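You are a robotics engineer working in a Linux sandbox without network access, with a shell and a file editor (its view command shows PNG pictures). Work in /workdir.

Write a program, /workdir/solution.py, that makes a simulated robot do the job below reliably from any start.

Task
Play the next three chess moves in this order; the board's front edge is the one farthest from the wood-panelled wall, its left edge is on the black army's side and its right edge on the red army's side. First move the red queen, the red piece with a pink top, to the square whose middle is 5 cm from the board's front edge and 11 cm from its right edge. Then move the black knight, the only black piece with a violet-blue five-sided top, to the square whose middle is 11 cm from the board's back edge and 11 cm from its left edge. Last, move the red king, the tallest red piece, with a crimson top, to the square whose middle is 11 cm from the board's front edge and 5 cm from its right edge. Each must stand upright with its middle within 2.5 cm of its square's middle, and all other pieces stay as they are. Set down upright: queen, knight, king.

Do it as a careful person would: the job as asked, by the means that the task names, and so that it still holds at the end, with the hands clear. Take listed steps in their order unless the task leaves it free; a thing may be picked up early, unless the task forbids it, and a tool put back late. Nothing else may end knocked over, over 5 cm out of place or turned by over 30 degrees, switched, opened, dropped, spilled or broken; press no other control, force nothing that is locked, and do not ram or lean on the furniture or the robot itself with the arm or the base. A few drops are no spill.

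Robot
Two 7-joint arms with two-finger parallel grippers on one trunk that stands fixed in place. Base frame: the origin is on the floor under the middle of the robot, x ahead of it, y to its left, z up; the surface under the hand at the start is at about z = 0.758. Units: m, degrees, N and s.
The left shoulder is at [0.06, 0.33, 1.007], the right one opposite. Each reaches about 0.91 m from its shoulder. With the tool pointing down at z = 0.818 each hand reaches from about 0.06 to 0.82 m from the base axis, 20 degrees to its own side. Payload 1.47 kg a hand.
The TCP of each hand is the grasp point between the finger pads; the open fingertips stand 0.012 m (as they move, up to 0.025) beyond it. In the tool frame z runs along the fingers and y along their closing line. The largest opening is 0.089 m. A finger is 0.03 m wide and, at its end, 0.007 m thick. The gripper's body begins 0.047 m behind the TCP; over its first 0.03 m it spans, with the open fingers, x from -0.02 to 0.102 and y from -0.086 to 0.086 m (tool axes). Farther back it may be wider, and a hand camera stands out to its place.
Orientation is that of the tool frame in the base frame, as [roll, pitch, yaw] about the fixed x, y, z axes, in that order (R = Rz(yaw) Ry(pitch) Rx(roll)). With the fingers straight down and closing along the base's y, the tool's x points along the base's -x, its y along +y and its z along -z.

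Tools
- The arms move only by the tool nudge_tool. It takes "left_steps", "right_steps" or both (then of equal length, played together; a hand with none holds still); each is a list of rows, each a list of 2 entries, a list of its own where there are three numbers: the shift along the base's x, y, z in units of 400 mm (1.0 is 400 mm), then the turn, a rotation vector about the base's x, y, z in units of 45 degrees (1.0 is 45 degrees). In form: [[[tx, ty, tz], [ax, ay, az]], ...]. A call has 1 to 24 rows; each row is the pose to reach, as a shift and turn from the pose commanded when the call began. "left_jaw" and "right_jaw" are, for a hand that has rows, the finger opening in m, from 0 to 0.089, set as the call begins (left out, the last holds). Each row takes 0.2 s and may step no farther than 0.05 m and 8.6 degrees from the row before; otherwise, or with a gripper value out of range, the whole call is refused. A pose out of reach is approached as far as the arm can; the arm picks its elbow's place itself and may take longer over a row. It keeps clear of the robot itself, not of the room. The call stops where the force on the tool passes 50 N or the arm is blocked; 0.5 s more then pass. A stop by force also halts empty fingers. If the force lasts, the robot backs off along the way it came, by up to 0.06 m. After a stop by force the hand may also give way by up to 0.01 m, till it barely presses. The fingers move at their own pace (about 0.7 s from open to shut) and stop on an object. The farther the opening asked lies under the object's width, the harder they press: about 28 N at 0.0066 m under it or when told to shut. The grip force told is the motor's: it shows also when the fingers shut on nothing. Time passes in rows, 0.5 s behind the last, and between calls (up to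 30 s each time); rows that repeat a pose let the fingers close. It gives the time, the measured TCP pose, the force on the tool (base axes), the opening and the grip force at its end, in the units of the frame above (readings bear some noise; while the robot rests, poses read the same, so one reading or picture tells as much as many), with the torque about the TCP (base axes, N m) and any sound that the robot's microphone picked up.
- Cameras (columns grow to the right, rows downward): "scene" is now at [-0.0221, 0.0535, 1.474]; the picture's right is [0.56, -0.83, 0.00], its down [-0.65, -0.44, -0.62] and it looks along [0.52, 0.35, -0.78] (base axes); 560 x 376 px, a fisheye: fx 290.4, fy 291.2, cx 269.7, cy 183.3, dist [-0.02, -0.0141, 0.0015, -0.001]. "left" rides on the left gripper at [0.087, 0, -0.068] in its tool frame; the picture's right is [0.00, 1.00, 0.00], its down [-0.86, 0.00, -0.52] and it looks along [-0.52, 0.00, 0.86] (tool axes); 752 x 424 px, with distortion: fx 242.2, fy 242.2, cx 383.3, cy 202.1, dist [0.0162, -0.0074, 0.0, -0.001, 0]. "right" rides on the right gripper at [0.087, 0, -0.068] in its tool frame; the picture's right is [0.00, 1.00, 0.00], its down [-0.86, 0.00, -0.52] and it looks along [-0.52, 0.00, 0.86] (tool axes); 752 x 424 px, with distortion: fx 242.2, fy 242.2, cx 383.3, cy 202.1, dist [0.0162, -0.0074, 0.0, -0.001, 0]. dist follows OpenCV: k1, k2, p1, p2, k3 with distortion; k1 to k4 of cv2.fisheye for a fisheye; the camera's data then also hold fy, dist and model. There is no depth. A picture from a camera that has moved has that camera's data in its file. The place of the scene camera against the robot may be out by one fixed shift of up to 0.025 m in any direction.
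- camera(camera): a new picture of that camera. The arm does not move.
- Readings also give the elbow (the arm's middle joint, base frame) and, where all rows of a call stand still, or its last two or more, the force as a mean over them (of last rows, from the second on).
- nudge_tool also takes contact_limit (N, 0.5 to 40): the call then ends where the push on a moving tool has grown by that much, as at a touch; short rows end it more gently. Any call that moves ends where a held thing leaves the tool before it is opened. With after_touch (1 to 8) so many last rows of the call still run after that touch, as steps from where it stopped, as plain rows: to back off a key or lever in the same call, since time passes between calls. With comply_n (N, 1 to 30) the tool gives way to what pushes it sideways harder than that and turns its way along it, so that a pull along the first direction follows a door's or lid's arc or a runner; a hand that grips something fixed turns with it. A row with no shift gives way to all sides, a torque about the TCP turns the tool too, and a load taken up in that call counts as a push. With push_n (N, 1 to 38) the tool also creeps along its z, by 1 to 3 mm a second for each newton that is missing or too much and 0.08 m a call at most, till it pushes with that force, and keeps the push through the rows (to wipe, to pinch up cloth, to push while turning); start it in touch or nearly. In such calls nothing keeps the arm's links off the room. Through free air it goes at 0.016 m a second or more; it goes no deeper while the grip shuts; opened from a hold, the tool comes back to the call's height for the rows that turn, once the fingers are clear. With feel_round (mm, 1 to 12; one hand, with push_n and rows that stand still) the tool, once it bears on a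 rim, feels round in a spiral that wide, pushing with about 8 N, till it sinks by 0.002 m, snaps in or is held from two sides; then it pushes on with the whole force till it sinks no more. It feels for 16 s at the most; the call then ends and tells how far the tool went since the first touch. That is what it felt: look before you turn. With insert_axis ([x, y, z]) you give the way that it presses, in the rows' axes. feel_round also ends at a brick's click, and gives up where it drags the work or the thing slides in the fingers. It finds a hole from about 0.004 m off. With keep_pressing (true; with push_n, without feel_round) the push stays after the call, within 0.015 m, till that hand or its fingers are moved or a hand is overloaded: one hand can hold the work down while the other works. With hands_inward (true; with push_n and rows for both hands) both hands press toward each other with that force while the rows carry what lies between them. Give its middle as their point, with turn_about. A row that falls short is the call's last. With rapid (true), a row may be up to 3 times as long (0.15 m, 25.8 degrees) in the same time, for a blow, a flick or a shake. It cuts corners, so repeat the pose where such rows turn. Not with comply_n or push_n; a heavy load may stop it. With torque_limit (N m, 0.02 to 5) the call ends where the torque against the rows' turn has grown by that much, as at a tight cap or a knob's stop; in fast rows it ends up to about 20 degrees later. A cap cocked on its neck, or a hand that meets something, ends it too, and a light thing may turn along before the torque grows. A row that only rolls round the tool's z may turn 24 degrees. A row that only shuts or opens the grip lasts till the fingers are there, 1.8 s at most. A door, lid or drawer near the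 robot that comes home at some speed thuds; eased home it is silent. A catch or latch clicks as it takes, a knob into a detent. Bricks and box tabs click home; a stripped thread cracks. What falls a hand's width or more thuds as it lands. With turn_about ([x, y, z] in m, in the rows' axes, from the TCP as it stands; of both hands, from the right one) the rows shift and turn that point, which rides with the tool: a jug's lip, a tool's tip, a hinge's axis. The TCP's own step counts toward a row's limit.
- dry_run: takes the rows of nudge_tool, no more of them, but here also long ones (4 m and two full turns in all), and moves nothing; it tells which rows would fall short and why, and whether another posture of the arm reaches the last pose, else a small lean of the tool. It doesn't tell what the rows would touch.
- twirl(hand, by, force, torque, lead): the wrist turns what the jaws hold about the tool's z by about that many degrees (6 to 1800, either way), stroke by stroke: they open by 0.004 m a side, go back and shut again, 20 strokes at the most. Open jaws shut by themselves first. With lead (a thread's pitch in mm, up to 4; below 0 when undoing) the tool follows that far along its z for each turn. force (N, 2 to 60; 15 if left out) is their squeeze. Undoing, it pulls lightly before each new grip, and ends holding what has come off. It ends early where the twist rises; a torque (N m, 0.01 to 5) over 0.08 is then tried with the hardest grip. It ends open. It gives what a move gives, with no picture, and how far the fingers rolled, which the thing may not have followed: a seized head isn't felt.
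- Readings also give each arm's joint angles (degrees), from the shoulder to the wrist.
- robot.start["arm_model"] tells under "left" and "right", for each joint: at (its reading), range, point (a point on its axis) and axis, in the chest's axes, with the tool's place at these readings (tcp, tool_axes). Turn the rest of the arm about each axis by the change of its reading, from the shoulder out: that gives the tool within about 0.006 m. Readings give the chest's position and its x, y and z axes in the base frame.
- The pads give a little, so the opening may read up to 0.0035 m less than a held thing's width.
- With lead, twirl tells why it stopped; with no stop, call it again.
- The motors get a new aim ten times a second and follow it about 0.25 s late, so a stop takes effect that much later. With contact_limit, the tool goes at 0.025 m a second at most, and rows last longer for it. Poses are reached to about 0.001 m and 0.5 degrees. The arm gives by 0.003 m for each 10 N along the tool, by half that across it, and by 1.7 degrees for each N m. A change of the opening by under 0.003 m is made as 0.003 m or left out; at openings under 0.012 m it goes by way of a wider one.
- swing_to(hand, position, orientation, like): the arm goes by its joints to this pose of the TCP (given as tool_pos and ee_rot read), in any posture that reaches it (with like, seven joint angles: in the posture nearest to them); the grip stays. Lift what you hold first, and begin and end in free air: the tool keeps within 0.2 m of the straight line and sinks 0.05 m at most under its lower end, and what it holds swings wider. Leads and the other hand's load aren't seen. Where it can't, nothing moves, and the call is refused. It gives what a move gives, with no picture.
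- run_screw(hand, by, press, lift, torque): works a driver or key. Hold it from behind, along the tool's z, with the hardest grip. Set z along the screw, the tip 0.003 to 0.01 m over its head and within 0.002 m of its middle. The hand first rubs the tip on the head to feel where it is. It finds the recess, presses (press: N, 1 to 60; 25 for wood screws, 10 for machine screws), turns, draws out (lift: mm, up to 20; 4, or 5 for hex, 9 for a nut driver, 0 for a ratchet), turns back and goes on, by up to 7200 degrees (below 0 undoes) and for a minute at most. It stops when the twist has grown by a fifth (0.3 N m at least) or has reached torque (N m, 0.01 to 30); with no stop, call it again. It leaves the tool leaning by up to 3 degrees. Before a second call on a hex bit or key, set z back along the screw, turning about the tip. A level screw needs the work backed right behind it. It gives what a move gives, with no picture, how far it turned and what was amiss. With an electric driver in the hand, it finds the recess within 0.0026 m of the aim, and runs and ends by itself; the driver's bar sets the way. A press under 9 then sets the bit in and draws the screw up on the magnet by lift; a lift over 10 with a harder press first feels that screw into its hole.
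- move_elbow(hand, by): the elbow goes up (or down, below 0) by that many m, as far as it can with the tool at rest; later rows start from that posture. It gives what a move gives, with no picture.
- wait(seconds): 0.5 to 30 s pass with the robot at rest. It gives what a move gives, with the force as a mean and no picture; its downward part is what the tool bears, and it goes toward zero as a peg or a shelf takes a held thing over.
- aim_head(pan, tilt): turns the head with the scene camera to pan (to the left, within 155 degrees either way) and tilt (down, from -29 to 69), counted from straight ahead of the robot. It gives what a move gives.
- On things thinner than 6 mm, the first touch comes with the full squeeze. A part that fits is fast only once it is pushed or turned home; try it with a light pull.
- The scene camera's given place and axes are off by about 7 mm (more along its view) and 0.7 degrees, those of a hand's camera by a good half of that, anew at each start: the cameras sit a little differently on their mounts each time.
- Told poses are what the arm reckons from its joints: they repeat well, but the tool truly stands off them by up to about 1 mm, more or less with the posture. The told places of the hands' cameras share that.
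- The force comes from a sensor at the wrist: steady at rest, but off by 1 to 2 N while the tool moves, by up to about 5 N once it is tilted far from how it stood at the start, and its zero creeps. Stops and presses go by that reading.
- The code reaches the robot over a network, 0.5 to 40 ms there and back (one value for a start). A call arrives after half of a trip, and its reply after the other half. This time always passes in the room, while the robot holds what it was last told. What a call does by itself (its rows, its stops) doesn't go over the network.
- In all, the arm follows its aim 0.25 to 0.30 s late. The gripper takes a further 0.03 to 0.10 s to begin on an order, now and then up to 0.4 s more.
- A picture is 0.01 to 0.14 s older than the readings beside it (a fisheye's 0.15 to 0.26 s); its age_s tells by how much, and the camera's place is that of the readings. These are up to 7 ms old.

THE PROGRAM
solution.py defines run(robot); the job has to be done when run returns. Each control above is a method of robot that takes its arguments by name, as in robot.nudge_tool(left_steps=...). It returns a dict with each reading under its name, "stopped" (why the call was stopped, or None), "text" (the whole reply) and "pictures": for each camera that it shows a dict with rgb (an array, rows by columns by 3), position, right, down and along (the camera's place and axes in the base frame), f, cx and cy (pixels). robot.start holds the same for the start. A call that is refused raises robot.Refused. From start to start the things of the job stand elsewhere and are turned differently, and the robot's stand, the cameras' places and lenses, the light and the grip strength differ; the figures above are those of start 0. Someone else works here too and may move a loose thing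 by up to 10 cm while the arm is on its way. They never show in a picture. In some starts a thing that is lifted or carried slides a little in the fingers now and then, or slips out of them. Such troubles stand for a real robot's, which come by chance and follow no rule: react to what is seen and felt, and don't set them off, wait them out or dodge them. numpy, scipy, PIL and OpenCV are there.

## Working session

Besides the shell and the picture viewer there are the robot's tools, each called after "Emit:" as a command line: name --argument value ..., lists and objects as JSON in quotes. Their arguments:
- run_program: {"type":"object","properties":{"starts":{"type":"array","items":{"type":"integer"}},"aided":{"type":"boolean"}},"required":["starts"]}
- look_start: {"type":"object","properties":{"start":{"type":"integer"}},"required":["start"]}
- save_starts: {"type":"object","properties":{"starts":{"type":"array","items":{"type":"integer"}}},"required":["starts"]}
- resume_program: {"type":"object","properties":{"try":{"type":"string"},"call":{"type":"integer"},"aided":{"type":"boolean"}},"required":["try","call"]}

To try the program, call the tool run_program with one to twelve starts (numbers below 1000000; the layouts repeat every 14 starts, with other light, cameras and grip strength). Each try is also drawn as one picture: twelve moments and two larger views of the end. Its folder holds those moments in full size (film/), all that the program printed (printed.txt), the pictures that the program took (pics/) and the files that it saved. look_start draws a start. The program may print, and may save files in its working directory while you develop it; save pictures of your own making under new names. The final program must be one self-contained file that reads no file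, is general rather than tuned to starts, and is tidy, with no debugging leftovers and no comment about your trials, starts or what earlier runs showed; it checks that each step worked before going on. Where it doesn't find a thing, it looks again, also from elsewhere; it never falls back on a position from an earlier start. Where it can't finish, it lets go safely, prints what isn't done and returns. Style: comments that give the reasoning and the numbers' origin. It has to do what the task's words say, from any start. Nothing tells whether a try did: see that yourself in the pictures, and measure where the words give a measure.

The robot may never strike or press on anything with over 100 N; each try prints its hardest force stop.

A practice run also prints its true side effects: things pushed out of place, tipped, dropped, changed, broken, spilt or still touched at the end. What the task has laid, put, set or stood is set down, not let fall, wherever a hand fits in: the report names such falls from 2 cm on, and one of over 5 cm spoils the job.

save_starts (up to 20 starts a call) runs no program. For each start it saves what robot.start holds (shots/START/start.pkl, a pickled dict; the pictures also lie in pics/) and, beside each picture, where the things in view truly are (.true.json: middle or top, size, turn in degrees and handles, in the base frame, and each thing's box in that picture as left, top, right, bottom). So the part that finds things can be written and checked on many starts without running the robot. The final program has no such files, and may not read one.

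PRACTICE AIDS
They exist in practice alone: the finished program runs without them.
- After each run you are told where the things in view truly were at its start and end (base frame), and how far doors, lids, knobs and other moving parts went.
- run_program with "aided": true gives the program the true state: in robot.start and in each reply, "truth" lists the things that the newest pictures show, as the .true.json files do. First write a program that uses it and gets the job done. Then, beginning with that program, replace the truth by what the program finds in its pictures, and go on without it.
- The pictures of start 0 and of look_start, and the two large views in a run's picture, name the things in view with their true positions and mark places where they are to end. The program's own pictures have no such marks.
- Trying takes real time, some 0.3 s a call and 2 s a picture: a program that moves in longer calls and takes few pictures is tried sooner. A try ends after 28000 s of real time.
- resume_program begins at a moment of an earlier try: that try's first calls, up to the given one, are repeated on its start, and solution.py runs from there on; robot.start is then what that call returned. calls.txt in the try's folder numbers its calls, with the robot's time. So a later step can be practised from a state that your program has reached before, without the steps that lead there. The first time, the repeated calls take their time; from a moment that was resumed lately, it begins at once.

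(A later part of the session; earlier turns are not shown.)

```bash
cd /workdir && wc -l dev/main.py dev/tail.py && sed -n 1,420p dev/main.py
```

```text
  990 dev/main.py
   38 dev/tail.py
 1028 total
"""Play three chess moves with a two-armed robot.

The head camera finds the board roughly.  A hand camera then looks at it from
several sides, which gives the error of that camera's mount, the board's pose
and every piece.  Each move is planned against that model, checked in a picture
before the fingers close and before they open, and judged by a fresh survey.

Lengths are in metres and angles in degrees, all in the robot's base frame.
"""
from collections import namedtuple
from dataclasses import dataclass, field

import cv2
import numpy as np
from scipy.optimize import least_squares, minimize
from scipy.sparse import coo_matrix
from scipy.sparse.csgraph import dijkstra
from scipy.spatial import cKDTree
from scipy.spatial.transform import Rotation

# ------------------------------------------------------------------ the job

Move = namedtuple("Move", "army kind edges")
MOVES = (
    Move("red", "queen", (("front", 0.05), ("right", 0.11))),
    Move("black", "knight", (("back", 0.11), ("left", 0.11))),
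    Move("red", "king", (("front", 0.11), ("right", 0.05))),
)
ALLOWED_MISS = 0.025    # from the task
CLOSE_ENOUGH = 0.008    # a third of that: the piece then stands on its own square
ATTEMPTS = 3            # per move

# ------------------------------------------------------- the set, as measured

# The pieces are prisms with coloured tops.  radius: to a corner; sides: 0 if
# round; area: of the top as the cameras show it (blur adds about 5 %).  The
# hue and saturation bands reach about halfway to the next colour in the scene.
Kind = namedtuple("Kind", "height radius sides area hue saturation")
KINDS = {
    "pawn": Kind(0.0295, 0.0090, 0, 274e-6, (128, 172), (0.50, 1.0)),
    "rook": Kind(0.0350, 0.0134, 4, 366e-6, (176, 222), (0.60, 1.0)),
    "knight": Kind(0.0405, 0.0110, 5, 284e-6, (228, 265), (0.42, 1.0)),
    "bishop": Kind(0.0400, 0.0110, 4, 330e-6, (50, 70), (0.62, 1.0)),
    "queen": Kind(0.0460, 0.0105, 6, 302e-6, (290, 340), (0.10, 0.62)),
    "king": Kind(0.0510, 0.0103, 8, 307e-6, (325, 352), (0.62, 1.0)),
}
TALLEST = max(kind.height for kind in KINDS.values())
UNDECIDED = 0.45                        # the redness halfway between the armies
SQUARE = 0.028
HINGE_GAP = 0.004                       # between the folding board's halves
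BOARD_HALF = np.array([0.1235, 0.125])  # middle to back edge, middle to left edge
BOARD_THICKNESS = 0.020
TABLE_GUESS = 0.758                     # from the task; only aims the first views

# ---------------------------------------------------------------- the robot

UP = np.array([0.0, 0.0, 1.0])
FULL_OPENING = 0.089
FINGERTIP = 0.025       # beyond the TCP, at the small openings used here
FINGER_HALF_WIDTH = 0.015
# (distance from the tip, thickness there): 7 mm at the end by the data sheet,
# 12.5 mm from 18 mm up and 17 mm at the knuckle by the hand camera, with 1 mm added.
FINGER_PROFILE = ((0.0, 0.008), (0.006, 0.009), (0.012, 0.011), (0.018, 0.0135),
                  (0.025, 0.014), (0.032, 0.015), (0.040, 0.018), (0.055, 0.035))
BODY_BEHIND, BODY_X, BODY_Y = 0.047, (-0.02, 0.102), 0.086      # from the data sheet
CAMERA_IN_TOOL = np.array([0.087, 0.0, -0.068])
# The fingers hide the lower part of a hand's picture, so views are aimed with
# this ray, 12 degrees above the picture's middle (tool axes).
AIMING_RAY = np.array([-np.sin(np.radians(19)), 0.0, np.cos(np.radians(19))])
ROW_TIME, ROW_TURN, MAX_ROWS = 0.2, 7.4, 24     # a call's limits; 8.6 degrees less a margin
# From the arm model; upper arm and forearm make 0.649, of which the last 2 % are sluggish.
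WRIST_BEHIND, WRIST_ASIDE, WRIST_REACH = 0.2468, 0.076, 0.635
PLAIN_POSTURE = [0.0, 20.0, 0.0, 90.0, 0.0, 70.0, 0.0]
# (turn from the arm's outward heading, lean, distance) of a survey's views: wide
# apart for the calibration, and near enough for 20 pixels across a top.
SURVEY = ((0, 25, 0.38), (60, 20, 0.25), (0, 35, 0.22), (-60, 20, 0.25), (0, 5, 0.21))

JAW_PLAY = 0.004        # per side on the way down: three times the calibration error
MIN_CLEARANCE = 0.0015  # the calibration error
GOOD_CLEARANCE = 0.005
HOVER = 0.02            # fingertips over the tallest piece
CREEP, SLOW, FAST = 0.006, 0.025, 0.22  # m/s: to a touch, among the pieces, above them
LEG = 7                 # cells of a way between two looks at the held piece, about 35 mm
TOUCH = 3.0             # N: over the 2 N by which the sensor errs in motion
SAME_PLACE = 0.006      # sightings this near are of one piece: less than any radius
GRIP_DEPTHS = np.arange(0.010, 0.0221, 0.003)       # to about mid-height, so the piece hangs steady
GRIP_OFFSETS = np.arange(-0.010, 0.0101, 0.002)     # the piece's axis stays 5 mm inside the pads
LIFTS = (0.015, 0.019, 0.025, 0.037, 0.047, 0.06)          # the last three clear pawns, knights and kings


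class Retry(Exception):
    """A step did not go as planned: look again and plan anew."""


class Unseen(Retry):
    """Something was not found: look again from elsewhere."""


class GiveUp(Exception):
    """The job cannot be finished."""


def unit(angle):
    """The level unit vector with this heading."""
    return np.array([np.cos(np.radians(angle)), np.sin(np.radians(angle)), 0.0])


def heading_of(vector):
    return np.degrees(np.arctan2(vector[1], vector[0]))


def wrap(angle, period=360.0):
    return (angle + period / 2) % period - period / 2


def level_distance(a, b):
    return np.hypot(a[..., 0] - b[..., 0], a[..., 1] - b[..., 1])


# ------------------------------------------------------------------- vision

Blob = namedtuple("Blob", "kind pixels")
Outline = namedtuple("Outline", "centre size roundness corner")


class View:
    """One picture with its camera's model."""

    def __init__(self, picture, mount_error=np.zeros(6)):
        self.picture = picture
        self.rgb = np.asarray(picture["rgb"])
        self.matrix = np.array([[picture["f"], 0, picture["cx"]],
                                [0, picture.get("fy", picture["f"]), picture["cy"]], [0, 0, 1.0]])
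        self.distortion = np.array(picture.get("dist", np.zeros(4)), float)
        smooth = cv2.GaussianBlur(self.rgb.astype(np.float32) / 255, (0, 0), 0.7)
        self.hsv = cv2.cvtColor(smooth, cv2.COLOR_RGB2HSV)
        self.blobs = self._find_blobs()
        self.correct(mount_error)

    def correct(self, mount_error):
        """Apply a shift and a rotation vector (radians), both in the camera's axes."""
        told = np.array([self.picture[axis] for axis in ("right", "down", "along")]).T
        self.position = self.picture["position"] + told @ mount_error[:3]
        self.axes = told @ Rotation.from_rotvec(mount_error[3:]).as_matrix()

    def coloured_like(self, kind):
        """A mask of the pixels in the colour of this kind's top.  A top in the
        gripper's shadow keeps a chroma of 0.14; the grain on black has 0.03."""
        hue, saturation, value = self.hsv.transpose(2, 0, 1)
        return ((hue > kind.hue[0]) & (hue < kind.hue[1]) & (saturation * value > 0.07)
                & (saturation > kind.saturation[0]) & (saturation <= kind.saturation[1])).astype(np.uint8)

    def _find_blobs(self):
        """Patches in a top's colour that lie wholly inside the picture."""
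        last = np.array(self.rgb.shape[1::-1]) - 1
        blobs = []
        for name, kind in KINDS.items():
            # The hue carries on into the dark, blurred rim: keep what is nearly as
            # bright as its neighbours, which a shadow's soft edge still is.
            value = self.hsv[:, :, 2] * self.coloured_like(kind)
            mask = (value > 0.66 * cv2.dilate(value, np.ones((5, 5)))).astype(np.uint8)
            mask = cv2.morphologyEx(mask, cv2.MORPH_OPEN, np.ones((3, 3), np.uint8))
            count, labels, boxes, _ = cv2.connectedComponentsWithStats(mask, connectivity=4)
            for label in range(1, count):
                left, top, width, height, _ = boxes[label]
                rows, columns = np.nonzero(labels[top:top + height, left:left + width] == label)
                pixels = np.c_[columns + left, rows + top]
                if len(pixels) >= 30 and pixels.min() > 0 and (pixels.max(0) < last).all():
                    blobs.append(Blob(name, pixels))
        return blobs

    def rays(self, pixels):
        """Directions through these pixels, scaled to a depth of 1."""
        fisheye = self.picture.get("model") == "fisheye"
        undistort = cv2.fisheye.undistortPoints if fisheye else cv2.undistortPoints
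        flat = undistort(np.asarray(pixels, float).reshape(-1, 1, 2), self.matrix, self.distortion)
        return np.c_[flat[:, 0], np.ones(len(flat))] @ self.axes.T

    def project(self, points):
        """Pixels of these points in a hand's picture; (-1, -1) if far out of view."""
        local = (np.reshape(points, (-1, 3)) - self.position) @ self.axes
        ahead = local[:, 2] > 0.5 * np.linalg.norm(local[:, :2], axis=1)
        x, y = (local[:, :2] / np.where(ahead, local[:, 2], 1.0)[:, None]).T
        k1, k2, p1, p2 = self.distortion[:4]
        r2 = x * x + y * y
        radial = 1 + k1 * r2 + k2 * r2 * r2
        bent = np.c_[x * radial + 2 * p1 * x * y + p2 * (r2 + 2 * x * x),
                     y * radial + 2 * p2 * x * y + p1 * (r2 + 2 * y * y), np.ones(len(x))]
        return np.where(ahead[:, None], bent @ self.matrix[:2].T, -1.0)

    def sample(self, image, points):
        """Values of an image of this view at these points; 0 outside it."""
        pixels = self.project(points).astype(np.float32).reshape(-1, np.shape(points)[-2], 2)
        values = cv2.remap(image, pixels, None, cv2.INTER_LINEAR)
        return values.reshape(np.shape(points)[:-1] + image.shape[2:])

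    def outline(self, blob, point, normal=UP):
        """The blob as a shape on a plane: its centre, its area over that of its
        kind's top, the ratio of its axes and the heading of one of its corners."""
        kind = KINDS[blob.kind]
        rays = self.rays(blob.pixels)
        facing = rays @ normal
        depth = (point - self.position) @ normal / facing
        points = self.position + rays * depth[:, None]
        areas = depth ** 2 / np.abs(facing) / self.matrix[0, 0] / self.matrix[1, 1]
        centre = np.average(points, axis=0, weights=areas)
        spread = np.linalg.eigvalsh(np.cov((points - centre).T, aweights=areas))
        # A regular polygon's n-th complex moment points to n times a corner's heading.
        moment = np.sum(areas * ((points - centre) @ [1, 1j, 0]) ** kind.sides)
        return Outline(centre, areas.sum() / kind.area if depth.min() > 0 else 0.0,
                       np.sqrt(max(spread[1], 0) / spread[2]),
                       np.degrees(np.angle(moment)) / max(kind.sides, 1))

    def standing_top(self, blob, level):
        """The blob's outline if it fits the whole top of a piece standing at this level."""
        outline = self.outline(blob, UP * (level + KINDS[blob.kind].height))
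        return outline if 0.7 < outline.size < 1.3 and outline.roundness > 0.84 else None

    def top_near(self, kind, point, within, least=0.5):
        """The outline of the top of this kind that shows near the point, or None.
        Between the fingers it may be partly hidden, or mirrored in their pads."""
        outlines = [self.outline(blob, point) for blob in self.blobs if blob.kind == kind]
        return max((o for o in outlines if least < o.size < 1.7 and level_distance(o.centre, point) < within),
                   key=lambda outline: outline.size, default=None)

    def glare(self):
        """The share of the picture that is burnt out to white."""
        return np.mean(self.rgb.min(axis=2) > 245)


def find_pawn_cluster(view):
    """The middle of the densest group of green tops, or None.  From afar the
    tops run together, so their pixels are counted, not their blobs."""
    pixels = np.argwhere(view.coloured_like(KINDS["pawn"]))[:, ::-1]
    if len(pixels) < 30:        # three tops, as the head camera sees them
        return None
    rays = view.rays(pixels[::1 + len(pixels) // 1000])
    rays = rays[rays[:, 2] < -0.1]
    height = TABLE_GUESS + BOARD_THICKNESS + KINDS["pawn"].height
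    points = view.position + rays * ((height - view.position[2]) / rays[:, 2:])
    points = points[np.hypot(points[:, 0], points[:, 1]) < 1.1]     # in reach
    together = level_distance(points[:, None], points) < 8 * SQUARE
    if not together.any() or together.sum(1).max() < 30:
        return None
    group = points[together[together.sum(1).argmax()]]
    return (np.percentile(group, 10, axis=0) + np.percentile(group, 90, axis=0)) / 2


def match_tops(views, level, tolerance):
    """Lists of (view's index, kind, top's centre), one per piece that several views agree on."""
    groups = []
    for index, view in enumerate(views):
        for blob in view.blobs:
            outline = view.standing_top(blob, level)
            if outline is None:
                continue
            entry = (index, blob.kind, outline.centre)
            for group in groups:
                if group[0][1] == blob.kind and level_distance(group[0][2], outline.centre) < tolerance:
                    group.append(entry)
                    break
            else:
                groups.append([entry])
    return [group for group in groups if len(group) > 1]


def calibrate(views):
    """The camera mount's error and the board's height with which all views put
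    each top in the same place, or None.  The mount is told to be off by about
    4 mm and 0.4 degrees, as much as the play between the fingers and a piece."""
    levels = TABLE_GUESS + BOARD_THICKNESS + np.arange(-0.08, 0.081, 0.008)
    level = max(levels, key=lambda z: sum(len(group) ** 2 for group in match_tops(views, z, 0.008)))
    unknowns = np.r_[np.zeros(6), level]
    for tolerance in (0.012, 0.006):
        groups = match_tops(views, unknowns[6], tolerance)
        if len(groups) < 10:
            return None
        owner = np.array([number for number, group in enumerate(groups) for _ in group])
        entries = [entry for group in groups for entry in group]
        seen_in = np.array([index for index, _, _ in entries])
        heights = np.array([KINDS[kind].height for _, kind, _ in entries])
        bearings = np.array([(centre - views[index].position) @ views[index].axes
                             for index, _, centre in entries])

        def disagreement(guess):
            for view in views:
                view.correct(guess[:6])
            eyes = np.array([view.position for view in views])[seen_in]
            rays = np.einsum("nij,nj->ni", np.array([view.axes for view in views])[seen_in], bearings)
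            depths = (guess[6] + heights - eyes[:, 2]) / rays[:, 2]
            tops = (eyes + rays * depths[:, None])[:, :2]
            means = np.array([np.bincount(owner, axis) for axis in tops.T]) / np.bincount(owner)
            # Sightings count as angles, or a shrunken scene would fit better.
            # Weights: 0.003 radians, under a pixel; the told error for the mount.
            angles = (tops - means.T[owner]) / depths[:, None]
            return np.r_[angles.ravel() / 0.003, guess[:3] / 0.005, guess[3:6] / 0.008]

        unknowns = least_squares(disagreement, unknowns, loss="soft_l1", x_scale=0.001).x
        if np.median(np.abs(disagreement(unknowns))) > 2:
            return None
    return unknowns[:6], unknowns[6]


@dataclass
class Board:
    middle: np.ndarray      # of its top face
    heading: float          # from the front edge to the back edge

    @property
    def level(self):
        return self.middle[2]

    def to_world(self, local):
        """local: (toward the back, toward the left) from the middle."""
        return self.middle + np.asarray(local) @ np.array([unit(self.heading), unit(self.heading + 90)])

    def inset(self, points):
        """How far these points lie inside the board's rim (below 0: outside)."""
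        local = (points - self.middle) @ np.array([unit(self.heading), unit(self.heading + 90)]).T
        return (BOARD_HALF - np.abs(local)).min(axis=-1)

    def surface(self, points):
        """The height of the board or the table under these points."""
        return self.level - BOARD_THICKNESS * (self.inset(points) < -0.003)

    def square(self, edges):
        """The middle of the square that lies nearest to these distances from the edges."""
        wanted = np.zeros(2)
        for edge, distance in edges:
            axis, sign = {"back": (0, 1), "front": (0, -1), "left": (1, 1), "right": (1, -1)}[edge]
            wanted[axis] = sign * (BOARD_HALF[axis] - distance)
        files = (np.arange(8) - 3.5) * SQUARE
        ranks = files + np.sign(files) * HINGE_GAP / 2
        return self.to_world([line[np.abs(line - at).argmin()] for line, at in zip((files, ranks), wanted)])


def chequer_signal(view):
    """Per pixel: +1 on a cream square, -1 on a red one, 0 on anything else."""
    hue, saturation, value = view.hsv.transpose(2, 0, 1)
    cream = (saturation < 0.38) & (value > 0.42) & ((hue < 75) | (saturation < 0.08))
    red = (np.abs(wrap(hue - 5)) < 13) & (saturation > 0.38) & (saturation < 0.78) & (value > 0.22)
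    return cream.astype(np.float32) - red


def fit_board(views, near, heading):
    """The board whose 8 x 8 squares best match the views, or None.  The front
    left square is cream, which rules out a fit that is off by one rank."""
    cell = 0.002
    offsets = np.arange(-110, 111) * cell
    grid = np.stack(np.meshgrid(offsets, offsets, indexing="ij"), axis=-1)
    ground = near + np.dstack([grid, np.zeros(grid.shape[:2])])
    signal = np.mean([view.sample(chequer_signal(view), ground) for view in views], axis=0)

    def pattern(points, angle):
        back, left = points @ unit(angle)[:2], points @ unit(angle + 90)[:2]
        left = np.sign(left) * np.maximum(np.abs(left) - HINGE_GAP / 2, 0)
        waves = -np.sin(np.pi * back / SQUARE) * np.sin(np.pi * left / SQUARE)
        return np.where(np.maximum(np.abs(back), np.abs(left)) < 4 * SQUARE, waves, 0).astype(np.float32)

    reach = 70      # cells: the squares, turned any way, nearly fit
    window = grid[110 - reach:111 + reach, 110 - reach:111 + reach]
    best = (-np.inf,)
    for angle in heading + np.arange(-24, 25, 3):
        _, score, _, (column, row) = cv2.minMaxLoc(cv2.matchTemplate(signal, pattern(window, angle), cv2.TM_CCORR))
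        best = max(best, (score, offsets[row + reach], offsets[column + reach], angle))
    scale = np.array([0.001, 0.001, 0.5])       # a like effect per unit of each unknown
    fit = minimize(lambda x: -np.sum(signal * pattern(grid - x[:2] * scale[:2], x[2] * scale[2]), dtype=float),
                   best[1:] / scale, method="Nelder-Mead",
                   options={"initial_simplex": best[1:] / scale + 2 * np.eye(4, 3), "xatol": 0.1, "fatol": 0.1})
    # A bare board would score (2 / pi)^2 per cell; the pieces hide up to half of it.
    if -fit.fun < 0.3 * (2 / np.pi * 8 * SQUARE / cell) ** 2:
        return None
    x, y, angle = fit.x * scale
    return Board(near + [x, y, 0], angle)


@dataclass(eq=False)
class Piece:
    kind: str
    foot: np.ndarray        # the middle of its underside
    corner: float           # the heading of one of its top's corners
    seen_in: list = field(default_factory=list)     # the views that show its whole top
    tints: list = field(default_factory=list)       # (redness, weight) of points on its side

    @property
    def shape(self):
        return KINDS[self.kind]

    @property
    def top(self):
        return self.foot + UP * self.shape.height

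    @property
    def redness(self):
        """Near 0.1 for a black piece and 0.8 for a red one, less so in a crowd."""
        tints, weights = np.array(self.tints + [(UNDECIDED, 0.01)]).T
        return np.average(tints, weights=weights)

    def stands_at(self, other, tolerance=SAME_PLACE):
        return self.kind == other.kind and level_distance(self.foot, other.foot) < tolerance

    def fits(self, opening):
        """Could fingers this far apart be holding it?  Its flats are 0.87 of its
        corners apart at the least, and the pads give by up to 3.5 mm."""
        return 2 * 0.87 * self.shape.radius - 0.004 < opening < 2 * self.shape.radius + 0.002

    def columns(self):
        """Upright cylinders (x, y, radius, top's height) that enclose the piece."""
        return np.array([[*self.foot[:2], self.shape.radius, self.top[2]]])


def columns_of(pieces):
    return np.vstack([piece.columns() for piece in pieces] + [np.zeros((0, 4))])


def standing_pieces(view, level, board=None):
    """The pieces whose whole, level top this view shows, on the board or beside it."""
    pieces = []
    for blob in view.blobs:
        options = []
```

```bash
cd /workdir && sed -n 420,820p dev/main.py
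```

```text
        options = []
        for support in (level, level - BOARD_THICKNESS) if board else (level,):
            outline = view.standing_top(blob, support)
            if outline and (board is None or np.isclose(board.surface(outline.centre), support)):
                options.append(outline)
        if options:
            best = min(options, key=lambda outline: abs(outline.size - 1))
            pieces.append(Piece(blob.kind, best.centre - UP * KINDS[blob.kind].height, best.corner, [view]))
    return pieces


def merge_sightings(views, level, board=None):
    """The pieces of all views, each once, with the tints of their sides."""
    groups = []
    for view in views:
        for piece in standing_pieces(view, level, board):
            for group in groups:
                if piece.stands_at(group[0]):
                    group.append(piece)
                    break
            else:
                groups.append([piece])
    pieces = []
    for group in groups:
        sides = max(group[0].shape.sides, 1)
        corner = np.angle(sum(np.exp(1j * sides * np.radians(p.corner)) for p in group)) / sides
        pieces.append(Piece(group[0].kind, np.median([p.foot for p in group], axis=0),
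                            np.degrees(corner), [p.seen_in[0] for p in group]))
    for view in views:
        squares = view.rgb[chequer_signal(view) < 0].astype(float)
        red = np.median(squares[:, 0] - squares[:, 1]) if len(squares) else np.inf
        for piece in pieces:
            if view in piece.seen_in:
                piece.tints += side_tints(piece, view, columns_of([p for p in pieces if p is not piece]), red)
    return pieces


def hidden(points, eye, columns):
    """For each point: does one of the columns stand between it and the eye?"""
    sight = eye - points
    steps = np.linspace(0.002, 0.06, 15)[:, None, None]     # rises to above any piece
    along = points + steps * sight / sight[:, 2:]
    inside = level_distance(along[:, :, None], columns) < columns[:, 2] + 0.001
    return np.any(inside & (along[:, :, None, 2] < columns[:, 3] + 0.001), axis=(0, 2))


def side_tints(piece, view, others, red):
    """(redness, weight) for the visible points of the piece's side.  Redness is
    red less green, over that of the red squares.  The sides are glossy and mirror
    the board most when seen from straight above, so slanting views weigh more."""
    toward = heading_of(view.position - piece.foot)
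    side = np.array([piece.foot + 0.008 * unit(toward + turn) + UP * piece.shape.height * share
                     for turn in (-25, 0, 25) for share in (0.2, 0.35, 0.5, 0.65, 0.8)])
    top, rim = view.project([piece.top, piece.top + piece.shape.radius * unit(toward)])
    clear = np.linalg.norm(view.project(side) - top, axis=1) > np.linalg.norm(rim - top) + 2    # 2 pixels of blur
    colours = view.sample(view.rgb, side)[clear & ~hidden(side, view.position, others)].astype(float)
    slant = level_distance(view.position, piece.top) / (view.position[2] - piece.top[2])
    return [((r - g) / red, min(slant, 1.0) ** 2) for r, g, _ in colours if r > 0]


@dataclass
class Scene:
    board: Board
    pieces: list
    movers: dict = field(default_factory=dict)      # by move: its piece, if seen standing
    namesakes: dict = field(default_factory=dict)   # by move: the other pieces with such a top

    def recognise(self, move, earlier):
        """Pick out the move's piece.  At first it is the one of its kind that
        looks most like its army and stands most to that army's side.  A black
        piece amid red squares mirrors them, so from then on it is the one that
        does not stand where its namesakes stood."""
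        def likeness(piece):
            leftward = (piece.foot - self.board.middle) @ unit(self.board.heading + 90) / BOARD_HALF[1]
            return (piece.redness - UNDECIDED - 0.2 * leftward) * (1 if move.army == "red" else -1)

        alike = [piece for piece in self.pieces if piece.kind == move.kind and len(piece.seen_in) > 1]
        known = earlier.namesakes[move] if earlier else []
        left = [piece for piece in alike if not any(piece.stands_at(other) for other in known)]
        best = max(left, key=likeness, default=None)
        self.namesakes[move] = known
        if best and (likeness(best) > 0 or 0 < len(known) == len(alike) - 1):
            self.movers[move] = best
            self.namesakes[move] = [piece for piece in alike if piece is not best]

    def obstacles(self, but):
        return columns_of([piece for piece in self.pieces if piece is not but])

    def free_spots(self, piece, around, within):
        """Places on the squares where this piece would stand clear of the others, the nearest first."""
        steps = np.arange(-30, 31) * max(within / 30, 0.002)
        spots = around + np.array([[x, y, 0] for x in steps for y in steps if np.hypot(x, y) <= within])
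        others = self.obstacles(piece)
        room = (level_distance(spots[:, None], others) - others[:, 2]).min(axis=1) - piece.shape.radius
        spots = spots[(room > GOOD_CLEARANCE) & (self.board.inset(spots) > SQUARE / 2)]
        return spots[level_distance(spots, around).argsort()]


def read_scene(views, level, earlier):
    """The board and its pieces from calibrated views, or None."""
    if earlier:
        near, heading = earlier.board.middle, earlier.board.heading
    else:
        pieces = merge_sightings(views, level)
        red = [piece.foot for piece in pieces if piece.redness > UNDECIDED]
        black = [piece.foot for piece in pieces if piece.redness < UNDECIDED]
        if min(len(red), len(black)) < 3:
            return None
        # The black army is on the left, so for a player at the front edge the
        # back lies a right angle clockwise of the way from red to black.
        red, black = np.median(red, axis=0), np.median(black, axis=0)
        near, heading = (red + black) / 2, heading_of(black - red) - 90
    board = fit_board(views, np.r_[near[:2], level], heading)
    if board is None:
        return None
    scene = Scene(board, merge_sightings(views, level, board))
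    for move in MOVES:
        scene.recognise(move, earlier)
    return scene


# ------------------------------------------------------------------- motion

class Pose(namedtuple("Pose", "position heading lean")):
    """A tool pose whose closing line is level.  heading: of the tool's x, the
    camera's side; lean: of the fingers from straight down toward that side."""

    @property
    def axes(self):
        return Rotation.from_euler("ZY", [self.heading, -self.lean], degrees=True).as_matrix() @ np.diag([1, -1, -1])

    def shifted(self, by):
        return self._replace(position=self.position + by)

    def at_height(self, z):
        return self._replace(position=np.r_[self.position[:2], z])


class Arm:
    """One arm with its gripper and camera."""

    def __init__(self, robot, side):
        self.robot, self.side = robot, side
        self.reading = robot.start
        self.mount_error = None     # of the camera, once calibrated
        self.glare = 0.0
        model = robot.start["arm_model"][side]
        self.shoulder = np.add(robot.start["chest position"], model["point"][0])
        # Headings are counted without wrapping, from the turn on which the last
        # joint is at mid-range with the camera ahead, so that it never meets its stop.
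        self.heading = heading_of(self.axes[:, 0])
        self.heading -= 360 * round((self.heading - model["at"][6] * model["axis"][6][2]) / 360)

    def read(self, name):
        return self.reading[f"{self.side}_{name}"]

    @property
    def axes(self):
        return Rotation.from_euler("xyz", self.read("ee_rot"), degrees=True).as_matrix()

    @property
    def pose(self):
        heading = self.heading + wrap(heading_of(self.axes[:, 1]) + 90 - self.heading)
        lean = np.degrees(np.arctan2(self.axes[:, 2] @ unit(heading), -self.axes[2, 2]))
        return Pose(np.array(self.read("tool_pos")), heading, lean)

    def outward(self, point):
        return heading_of(point - self.shoulder)

    def reaches(self, pose):
        """The wrist lies WRIST_BEHIND the TCP and WRIST_ASIDE of the tool's axis, toward the shoulder."""
        fingers = pose.axes[:, 2]
        stretch = pose.position - WRIST_BEHIND * fingers - self.shoulder
        along = stretch @ fingers
        return np.hypot(along, np.linalg.norm(stretch - along * fingers) - WRIST_ASIDE) < WRIST_REACH

    def accepts(self, *poses):
        """Does the robot itself expect to reach these poses?"""
        return True

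    def _steps(self, poses, speed):
        """(position, axes, heading) for each row from the present pose through these."""
        last, steps = self.pose, []
        twist = Rotation.from_matrix(last.axes.T @ self.axes).as_rotvec()     # what Pose cannot express
        for pose in poses:
            turn = np.hypot(pose.heading - last.heading, pose.lean - last.lean) + np.degrees(np.linalg.norm(twist))
            shift = np.linalg.norm(pose.position - last.position)
            count = int(np.ceil(max(shift / speed / ROW_TIME, turn / ROW_TURN, 1) - 0.01))
            for share in np.arange(1, count + 1) / count:
                step = Pose(*(a + share * (b - a) for a, b in zip(last, pose)))
                steps.append((step.position, step.axes @ Rotation.from_rotvec((1 - share) * twist).as_matrix(),
                              step.heading))
            last, twist = pose, np.zeros(3)
        return steps

    def move(self, *poses, speed=FAST, **options):
        """Go through these poses in straight lines.  Returns why the arm stopped early, or None."""
        steps = self._steps(poses, speed)
        steps += steps[-1:] * 2     # the arm lags; it is at rest for the next reading
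        origin, axes = self.pose.position, self.axes
        while steps:
            rows = []
            for position, turned, _ in steps[:MAX_ROWS]:
                turn = Rotation.from_matrix(turned @ axes.T).as_rotvec(degrees=True)
                if np.linalg.norm(turn) > 100:      # beyond, rotation vectors stretch the steps past the limit
                    break
                rows.append([((position - origin) / 0.4).tolist(), (turn / 45).tolist()])
            self.reading = self.robot.nudge_tool(**{f"{self.side}_steps": rows}, **options)
            origin, axes, self.heading = steps[len(rows) - 1]
            steps = steps[len(rows):]
            if self.reading["stopped"]:
                self.heading = self.pose.heading
                return self.reading["stopped"]
        return None

    def go(self, *poses, tolerance=0.005, **options):
        """Like move, but the last pose has to be reached."""
        for path in (poses, poses[-1:], poses[-1:]):
            stopped = self.move(*path, **options)
            if stopped:
                raise Retry(f"the {self.side} arm was stopped: {stopped}")
            if np.linalg.norm(self.pose.position - poses[-1].position) < tolerance:
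                return
        raise Retry(f"the {self.side} arm did not reach its pose")

    def set_jaw(self, opening):
        """Returns the opening that the fingers came to."""
        still = [[[0.0] * 3, [0.0] * 3]] * 3
        self.reading = self.robot.nudge_tool(**{f"{self.side}_steps": still, f"{self.side}_jaw": float(opening)})
        return self.read("width")

    def look(self):
        view = View(self.robot.camera(camera=self.side)["pictures"][self.side])
        if self.mount_error is not None:
            view.correct(self.mount_error)
        return view

    def aimed_at(self, point, turn, lean, distance):
        """The pose from which the camera sees the point at this distance, leaning more if out of reach."""
        for more in range(0, 31, 5):
            pose = Pose(point, self.outward(point) + turn * (1 - more / 60), lean + more)
            pose = pose.shifted(-pose.axes @ (distance * AIMING_RAY + CAMERA_IN_TOOL))
            if self.reaches(pose):
                return pose
        return None

    @property
    def parking(self):
        """Out to its own side, clear of the board and the other arm.  Any nearer
        and the upper arm stands upright, where the shoulder is apt to wind itself up."""
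        return Pose(self.shoulder + [0.56, 0.3 * self.shoulder[1], 0.045], 0.0, 0.0)

    def unwind(self):
        """Park with the elbow on top and the turning joints at mid-range.  Start well above the pieces."""
        pose = self.parking
        try:
            self.reading = self.robot.swing_to(hand=self.side, position=pose.position.tolist(),
                                               orientation=[180.0, 0.0, 0.0], like=PLAIN_POSTURE)
            self.heading = 0.0
        except self.robot.Refused:
            self.go(pose, tolerance=0.02)

    def raise_elbow(self):
        """The elbow drifts sideways over many moves, till a joint meets its stop."""
        self.reading = self.robot.move_elbow(hand=self.side, by=0.2)


# ----------------------------------------------------------------- planning

def finger_points(opening):
    """Points on the edges of both fingers, at most 5 mm apart near the tips (tool axes)."""
    return np.array([[x, side * (opening / 2 + out), FINGERTIP - back]
                     for back, thickness in FINGER_PROFILE for out in (0, thickness / 2, thickness)
                     for x in np.linspace(-FINGER_HALF_WIDTH, FINGER_HALF_WIDTH, 7) for side in (-1, 1)
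                     if out != thickness / 2 or abs(x) == FINGER_HALF_WIDTH])


def gap(beside, above):
    """The distance to an upright prism from the distances to its side and its top."""
    return np.where((beside > 0) & (above > 0), np.hypot(beside, above), np.maximum(beside, above))


def clearance(points, places, columns, board):
    """For each place: how near these points, shifted to there, come to the columns or the board."""
    least = np.full(len(places), 0.02)      # farther is of no interest
    points = points[points[:, 2] + places[:, 2].min() < board.level + TALLEST + 0.02]
    span = np.hypot(points[:, 0], points[:, 1]).max() + 0.02
    for column in columns:
        near = level_distance(places, column) < span + column[2]
        shifted = places[near, None] + points
        gaps = gap(level_distance(shifted, column) - column[2], shifted[..., 2] - column[3])
        least[near] = np.minimum(least[near], gaps.min(axis=1))
    if points[:, 2].min() + places[:, 2].min() < board.level + GOOD_CLEARANCE:
        shifted = places[:, None] + points
        least = np.minimum(least, gap(-board.inset(shifted), shifted[..., 2] - board.level).min(axis=1))
    return least


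Grasp = namedtuple("Grasp", "cost arm pick place opening clearance")


def plan_grasps(arm, scene, piece, goal):
    """Ways for this arm to take the piece and to set it down at the goal, the best first.

    The hand keeps its orientation on the way, so the piece stays upright.  It
    comes and goes vertically, so the fingers are nowhere nearer to another
    piece than at the two ends."""
    shape, obstacles = piece.shape, scene.obstacles(piece)
    opening = 2 * (shape.radius + JAW_PLAY)
    fingers = finger_points(opening)
    depths, offsets = (grid.ravel() for grid in np.meshgrid(GRIP_DEPTHS, GRIP_OFFSETS))
    grasps = []
    for heading in arm.outward((piece.foot + goal) / 2) + np.arange(-100, 101, 4):
        leans = 0
        for lean in range(0, 36, 5):
            pose = Pose(piece.top, heading, lean)
            # depth: of the fingertips' middle under the top; offset: of that middle from the piece's axis
            picks = piece.top - FINGERTIP * pose.axes[:, 2] - np.outer(depths, UP) + np.outer(offsets, unit(heading))
            ends = np.vstack([picks, picks + goal - piece.foot])
            far = pose.shifted(-FINGERTIP * pose.axes[:, 2] + 0.01 * unit(arm.outward(piece.foot)))
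            if not all(arm.reaches(far.shifted(across + UP * z))
                       for across in (np.zeros(3), goal - piece.foot) for z in (-0.03, 0.05)):
                continue
            room = clearance(fingers @ pose.axes.T, ends, obstacles, scene.board).reshape(2, -1).min(axis=0)
            # The pads' middle, half the depth up from the tips, should meet the piece's axis.
            off_pad = np.abs(offsets - depths / 2 * np.tan(np.radians(lean)))
            off_flats = abs(wrap(heading + 90 - piece.corner - 180 / shape.sides, 180 / shape.sides if shape.sides % 2
                                 else 360 / shape.sides))
            # Each term is about 1 where it begins to matter.
            cost = ((np.maximum(GOOD_CLEARANCE - room, 0) / 0.001) ** 2 - room / 0.01
                    + ((max(GRIP_DEPTHS) - depths) / 0.006) ** 2 + (off_pad / 0.006) ** 2
                    + (lean / 20) ** 2 + (off_flats / 30) ** 2 + ((heading - arm.outward(goal)) / 120) ** 2)
            cost[room < MIN_CLEARANCE] = np.inf
            best = cost.argmin()
            if np.isfinite(cost[best]):
                pick = pose._replace(position=picks[best])
                grasps.append(Grasp(cost[best], arm, pick, pick.shifted(goal - piece.foot), opening, room[best]))
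            leans += 1
            if leans == 2:
                break
    return sorted(grasps, key=lambda grasp: grasp.cost)


def plan_carry(scene, piece, grasp):
    """The poses from above the piece's place to above its goal.

    A piece that slips from low down stays on its feet and harms no other, so
    it is led round the others as low as there is room for it."""
    pick, board = grasp.pick, scene.board
    rim = [piece.foot + piece.shape.radius * unit(angle) for angle in range(0, 360, 30)]
    points = np.vstack([finger_points(2 * piece.shape.radius) @ pick.axes.T, rim - pick.position])
    cell = 0.003
    travel = (grasp.place.position - pick.position)[:2]
    axes = [np.arange(np.floor(min(end, 0) / cell) - 20, np.ceil(max(end, 0) / cell) + 21) * cell for end in travel]
    grid = np.stack(np.meshgrid(*axes, indexing="ij"), axis=-1).reshape(-1, 2)
    first, last = (np.linalg.norm(grid - end, axis=1).argmin() for end in (np.zeros(2), travel))
    links = cKDTree(grid).query_pairs(2.3 * cell, output_type="ndarray")      # 16 directions
    lengths = np.linalg.norm(grid[links[:, 0]] - grid[links[:, 1]], axis=1)
    for lift in LIFTS:
        height = pick.position[2] - piece.foot[2] + board.level + lift
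        places = np.c_[grid + pick.position[:2], np.full(len(grid), height)]
        room = clearance(points, places, scene.obstacles(piece), board)
        # Near the two ends the room is what it is; in between it has to be good.
        needed = np.minimum(GOOD_CLEARANCE, np.min([
            room[end] - 0.001 + 0.1 * np.linalg.norm(grid - grid[end], axis=1) for end in (first, last)], axis=0))
        free = (room >= needed)[links].all(axis=1)
        toll = 1 + (np.maximum(2.5 * GOOD_CLEARANCE - room, 0) / 0.003) ** 2
        graph = coo_matrix(((lengths * toll[links].mean(axis=1))[free], links[free].T), shape=(len(grid),) * 2)
        cost, previous = dijkstra(graph, directed=False, indices=first, return_predecessors=True)
        if np.isfinite(cost[last]):
            way = [last]
            while way[-1] != first:
                way.append(previous[way[-1]])
            way = [pick._replace(position=places[index]) for index in way[::-1]]
            return way[:-1] + [grasp.place.at_height(height)]
    return None


# ------------------------------------------------------------------ playing

class Player:
    def __init__(self, robot):
        self.robot = robot
        self.arms = [Arm(robot, side) for side in ("left", "right")]
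        self.arm = None         # the one that is over the board
        self.middle = None      # of the board, at the height of the pawns' tops
        self.level = TABLE_GUESS + BOARD_THICKNESS
        self.scene = None
        self.aims = {}          # by move that was played: how far from its square's middle it was meant to land
        self.failed = []        # grasps that came to nothing

    @property
    def hover_height(self):
        return self.level + TALLEST + HOVER + FINGERTIP

    def use(self, arm):
        """Get the fingers out from among the pieces, and make way for this arm (None: for no arm)."""
        if self.arm and self.arm.pose.position[2] < self.hover_height - 0.005:
            self.arm.go(self.arm.pose.at_height(self.hover_height), speed=2 * SLOW)
        if self.arm not in (None, arm):
            self.arm.go(self.arm.parking, tolerance=0.02)
```

```bash
cd /workdir && sed -n '820,$p' dev/main.py; cat dev/tail.py
```

```text
            self.arm.go(self.arm.parking, tolerance=0.02)
        self.arm = arm

    def other_arm(self):
        return next(arm for arm in self.arms if arm is not self.arm)

    # Looking

    def find_board(self):
        """Roughly: with the head camera, turning it, else with the hand cameras."""
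        for pan, tilt in ((0, 45), (35, 45), (-35, 45), (0, 62), (70, 45), (-70, 45)):
            self.robot.aim_head(pan=pan, tilt=tilt)
            self.robot.wait(seconds=0.5)    # its pictures are up to 0.26 s old
            self.middle = find_pawn_cluster(View(self.robot.camera(camera="scene")["pictures"]["scene"]))
            if self.middle is not None:
                return
        for arm in self.arms:
            self.use(arm)
            for turn in (0, 40, -40):
                arm.go(arm.parking._replace(heading=turn, lean=35))
                self.middle = find_pawn_cluster(arm.look())
                if self.middle is not None:
                    return
        raise GiveUp("the board is not in view")

    def survey(self, arm):
        """Look at the board from several sides and renew the scene."""
        self.use(arm)
        arm.set_jaw(FULL_OPENING)
        views = []
        for turn, lean, distance in SURVEY:
            pose = arm.aimed_at(self.middle, turn, lean, distance)
            if pose:
                arm.go(pose.at_height(max(pose.position[2], self.hover_height)), tolerance=0.03)
                views.append(arm.look())
        arm.raise_elbow()
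        fit = len(views) > 2 and calibrate(views)
        scene = fit and read_scene(views, fit[1], self.scene)
        if not scene:
            raise Unseen(f"the {arm.side} camera does not show the board well")
        arm.glare = np.mean([view.glare() for view in views])
        arm.mount_error, self.level = fit
        self.scene, self.middle = scene, scene.board.middle + UP * KINDS["pawn"].height

    def confirm(self, piece, way):
        """Check in a close picture that the piece still stands where it stood and
        that no other has come near its way.  Returns the small level shift by which
        this picture, the more exact one, places it."""
        view = self.arm.look()
        top = view.top_near(piece.kind, piece.top, JAW_PLAY)
        if top is None:
            raise Retry(f"the {piece.kind} is not where it was")
        for other in standing_pieces(view, self.level, self.scene.board):
            near = min(level_distance(other.foot, pose.position) for pose in way) < 0.045     # a finger's sweep
            if near and not any(other.stands_at(known) for known in self.scene.pieces):
                raise Retry(f"a {other.kind} has been moved")
        return top.centre - piece.top

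    def sag(self, piece, pick, gripped):
        """How far the piece has slid down since it was gripped.  The camera looks
        at its top aslant, so a top that sinks seems to creep toward the camera."""
        view = self.arm.look()
        carried = self.arm.pose.position - pick.position
        top = view.top_near(piece.kind, gripped + carried, 0.03, least=0.3)
        trace("held", self.arm, top and (top.centre - gripped - carried) @ unit(pick.heading), top)
        if top is None or not piece.fits(self.arm.read("width")):
            raise Retry(f"the {piece.kind} has slipped")
        sight = view.position - top.centre
        return (top.centre - gripped - carried) @ unit(pick.heading) * sight[2] / (sight @ unit(pick.heading))

    # Moving a piece

    def plan(self, piece, spots):
        """The grasp and the way for the first of these spots that the piece can be brought to."""
        def cost(grasp):
            repeats = sum(grasp.arm is failed.arm and abs(grasp.pick.heading - failed.pick.heading) < 20
                          and level_distance(grasp.pick.position, failed.pick.position) < 0.015
                          for failed in self.failed)
            # Changing hands is some trouble; a camera that burns out pale tops (a fifth of its picture) is more.
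            return grasp.cost + 0.5 * (grasp.arm is not self.arm) + 30 * grasp.arm.glare + 2 * repeats

        for spot in spots:
            grasps = [grasp for arm in self.arms for grasp in plan_grasps(arm, self.scene, piece, spot)]
            for grasp in sorted(grasps, key=cost)[:6]:
                way = grasp.arm.accepts(grasp.pick, grasp.place) and plan_carry(self.scene, piece, grasp)
                if way:
                    return grasp, way
        return None

    def transfer(self, piece, grasp, way):
        """Take the piece, lead it along the way and set it down."""
        arm = grasp.arm
        trace("plan", piece, grasp, way)
        self.failed.append(grasp)       # till it has worked
        self.use(arm)
        arm.set_jaw(grasp.opening)
        arm.go(grasp.pick.at_height(self.hover_height), tolerance=0.001)
        shift = self.confirm(piece, way)
        pick = grasp.pick.shifted(shift)
        arm.go(pick.at_height(self.hover_height), pick, speed=SLOW, contact_limit=TOUCH, tolerance=0.0015)
        gripped = piece.top + self.confirm(piece, way)
        trace("shift", shift, gripped - piece.top)
        try:
            if not piece.fits(arm.set_jaw(0)):
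                raise Retry(f"the fingers did not close on the {piece.kind}")
            # The shift holds for the piece and its neighbours, not for the goal.
            way = [pose.shifted(shift * share) for pose, share in zip(way, np.linspace(1, 0, len(way)))]
            sag = 0.0
            for leg in [way[:1]] + [way[start:start + LEG] for start in range(1, len(way), LEG)]:
                arm.go(*[pose.shifted(UP * sag) for pose in leg], speed=SLOW, tolerance=0.002)
                sag = np.clip(self.sag(piece, pick, gripped), 0, max(GRIP_DEPTHS))
            # It should meet the board at the planned height; 6 mm more allow for a slide upward.
            if not arm.move(grasp.place.shifted(-0.006 * UP), speed=CREEP, contact_limit=TOUCH):
                raise Retry(f"the {piece.kind} was not felt to touch the board")
            trace("down", arm, True, grasp)
        finally:
            arm.set_jaw(grasp.opening)
        self.failed.pop()

    def play(self, move):
        """One step toward this move: the move itself if it can be made, else one that makes room for it."""
        scene, piece = self.scene, self.scene.movers.get(move)
        if piece is None:
            raise Unseen(f"the {move.army} {move.kind} is not to be seen standing")
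        goal = scene.board.square(move.edges)
        # If the square's middle is taken, the piece goes as near to it as there is room.
        spots = scene.free_spots(piece, goal, ALLOWED_MISS - GOOD_CLEARANCE)
        plan = self.plan(piece, spots[::max(len(spots) // 4, 1)])
        if plan is None:
            raise Retry(f"there is no room to move the {move.army} {move.kind}")
        grasp, way = plan
        if grasp.arm.mount_error is None:
            self.use(grasp.arm)     # its camera has to be calibrated first, by the next survey
            return
        self.transfer(piece, grasp, way)
        self.aims[move] = level_distance(piece.foot + grasp.place.position - grasp.pick.position, goal)

    def is_done(self, move):
        piece = self.scene and self.scene.movers.get(move)
        if not piece or move not in self.aims:
            return False
        miss = level_distance(piece.foot, self.scene.board.square(move.edges))
        return miss < min(self.aims[move] + CLOSE_ENOUGH, ALLOWED_MISS - MIN_CLEARANCE)

    def play_all(self):
        for arm in self.arms:
            arm.unwind()
        self.find_board()
        arm = min(self.arms, key=lambda arm: level_distance(arm.shoulder, self.middle))
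        for _ in range(ATTEMPTS * len(MOVES)):
            try:
                self.survey(arm)
                trace("survey", self)
                move = next((move for move in MOVES if not self.is_done(move)), None)
                if move is None:
                    return
                self.play(move)
                arm = self.arm
            except Retry as reason:
                print(f"Looking again: {reason}.")
                arm = self.other_arm() if isinstance(reason, Unseen) else self.arm
        raise GiveUp("too many attempts")


def run(robot):
    player = Player(robot)
    try:
        player.play_all()
    except GiveUp as reason:
        print(f"Not done: {reason}")
    player.use(None)


# ---- development only
import pickle as _pickle
_LOG = []
def _r(a, n=0): return ','.join('%.0f' % (x * 1000) for x in a)
def trace(what, *a):
    if what == "plan":
        piece, g, way = a
        print(piece.kind, _r(piece.foot[:2], 0), g.arm.side[0], "h%.0f l%.0f r%.1f d%.0f up%.0f" % (g.pick.heading, g.pick.lean, g.clearance * 1000,
              -(g.pick.position + FINGERTIP * g.pick.axes[:, 2] - piece.top)[2] * 1000, (way[0].position[2] - g.pick.position[2]) * 1000), end=" ")
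    elif what == "shift":
        print("sh", _r(a[0][:2], 0), _r(a[1][:2], 0), end="")
    elif what == "held":
        arm, off, top = a
        print("|%.1f" % (arm.read("width") * 1000), top and "%.0f" % (off * 1000), end="")
    elif what == "down":
        arm, stopped, g = a
        print("|down %.1f" % ((arm.pose.position - g.place.position)[2] * 1000), end="")
    elif what == "survey":
        p = a[0]
        print(" S", p.arm.side[0], len(p.scene.pieces), [m in p.scene.movers and round(1000 * level_distance(p.scene.movers[m].foot, p.scene.board.square(m.edges))) for m in MOVES])
_run = run
class _Rec:
    def __init__(s, robot): s._r = robot; s.start = robot.start; s.Refused = robot.Refused
    def __getattr__(s, name):
        def call(**kw):
            out = getattr(s._r, name)(**kw)
            d = {k: v for k, v in dict(out).items() if k != "pictures"}
            d["pictures"] = {k: dict(v) for k, v in out["pictures"].items()}
            _LOG.append((name, kw, d))
            return out
        return call
def run(robot):
    try:
        _run(_Rec(robot))
    finally:
        _pickle.dump(_LOG, open("log.pkl", "wb"))
```

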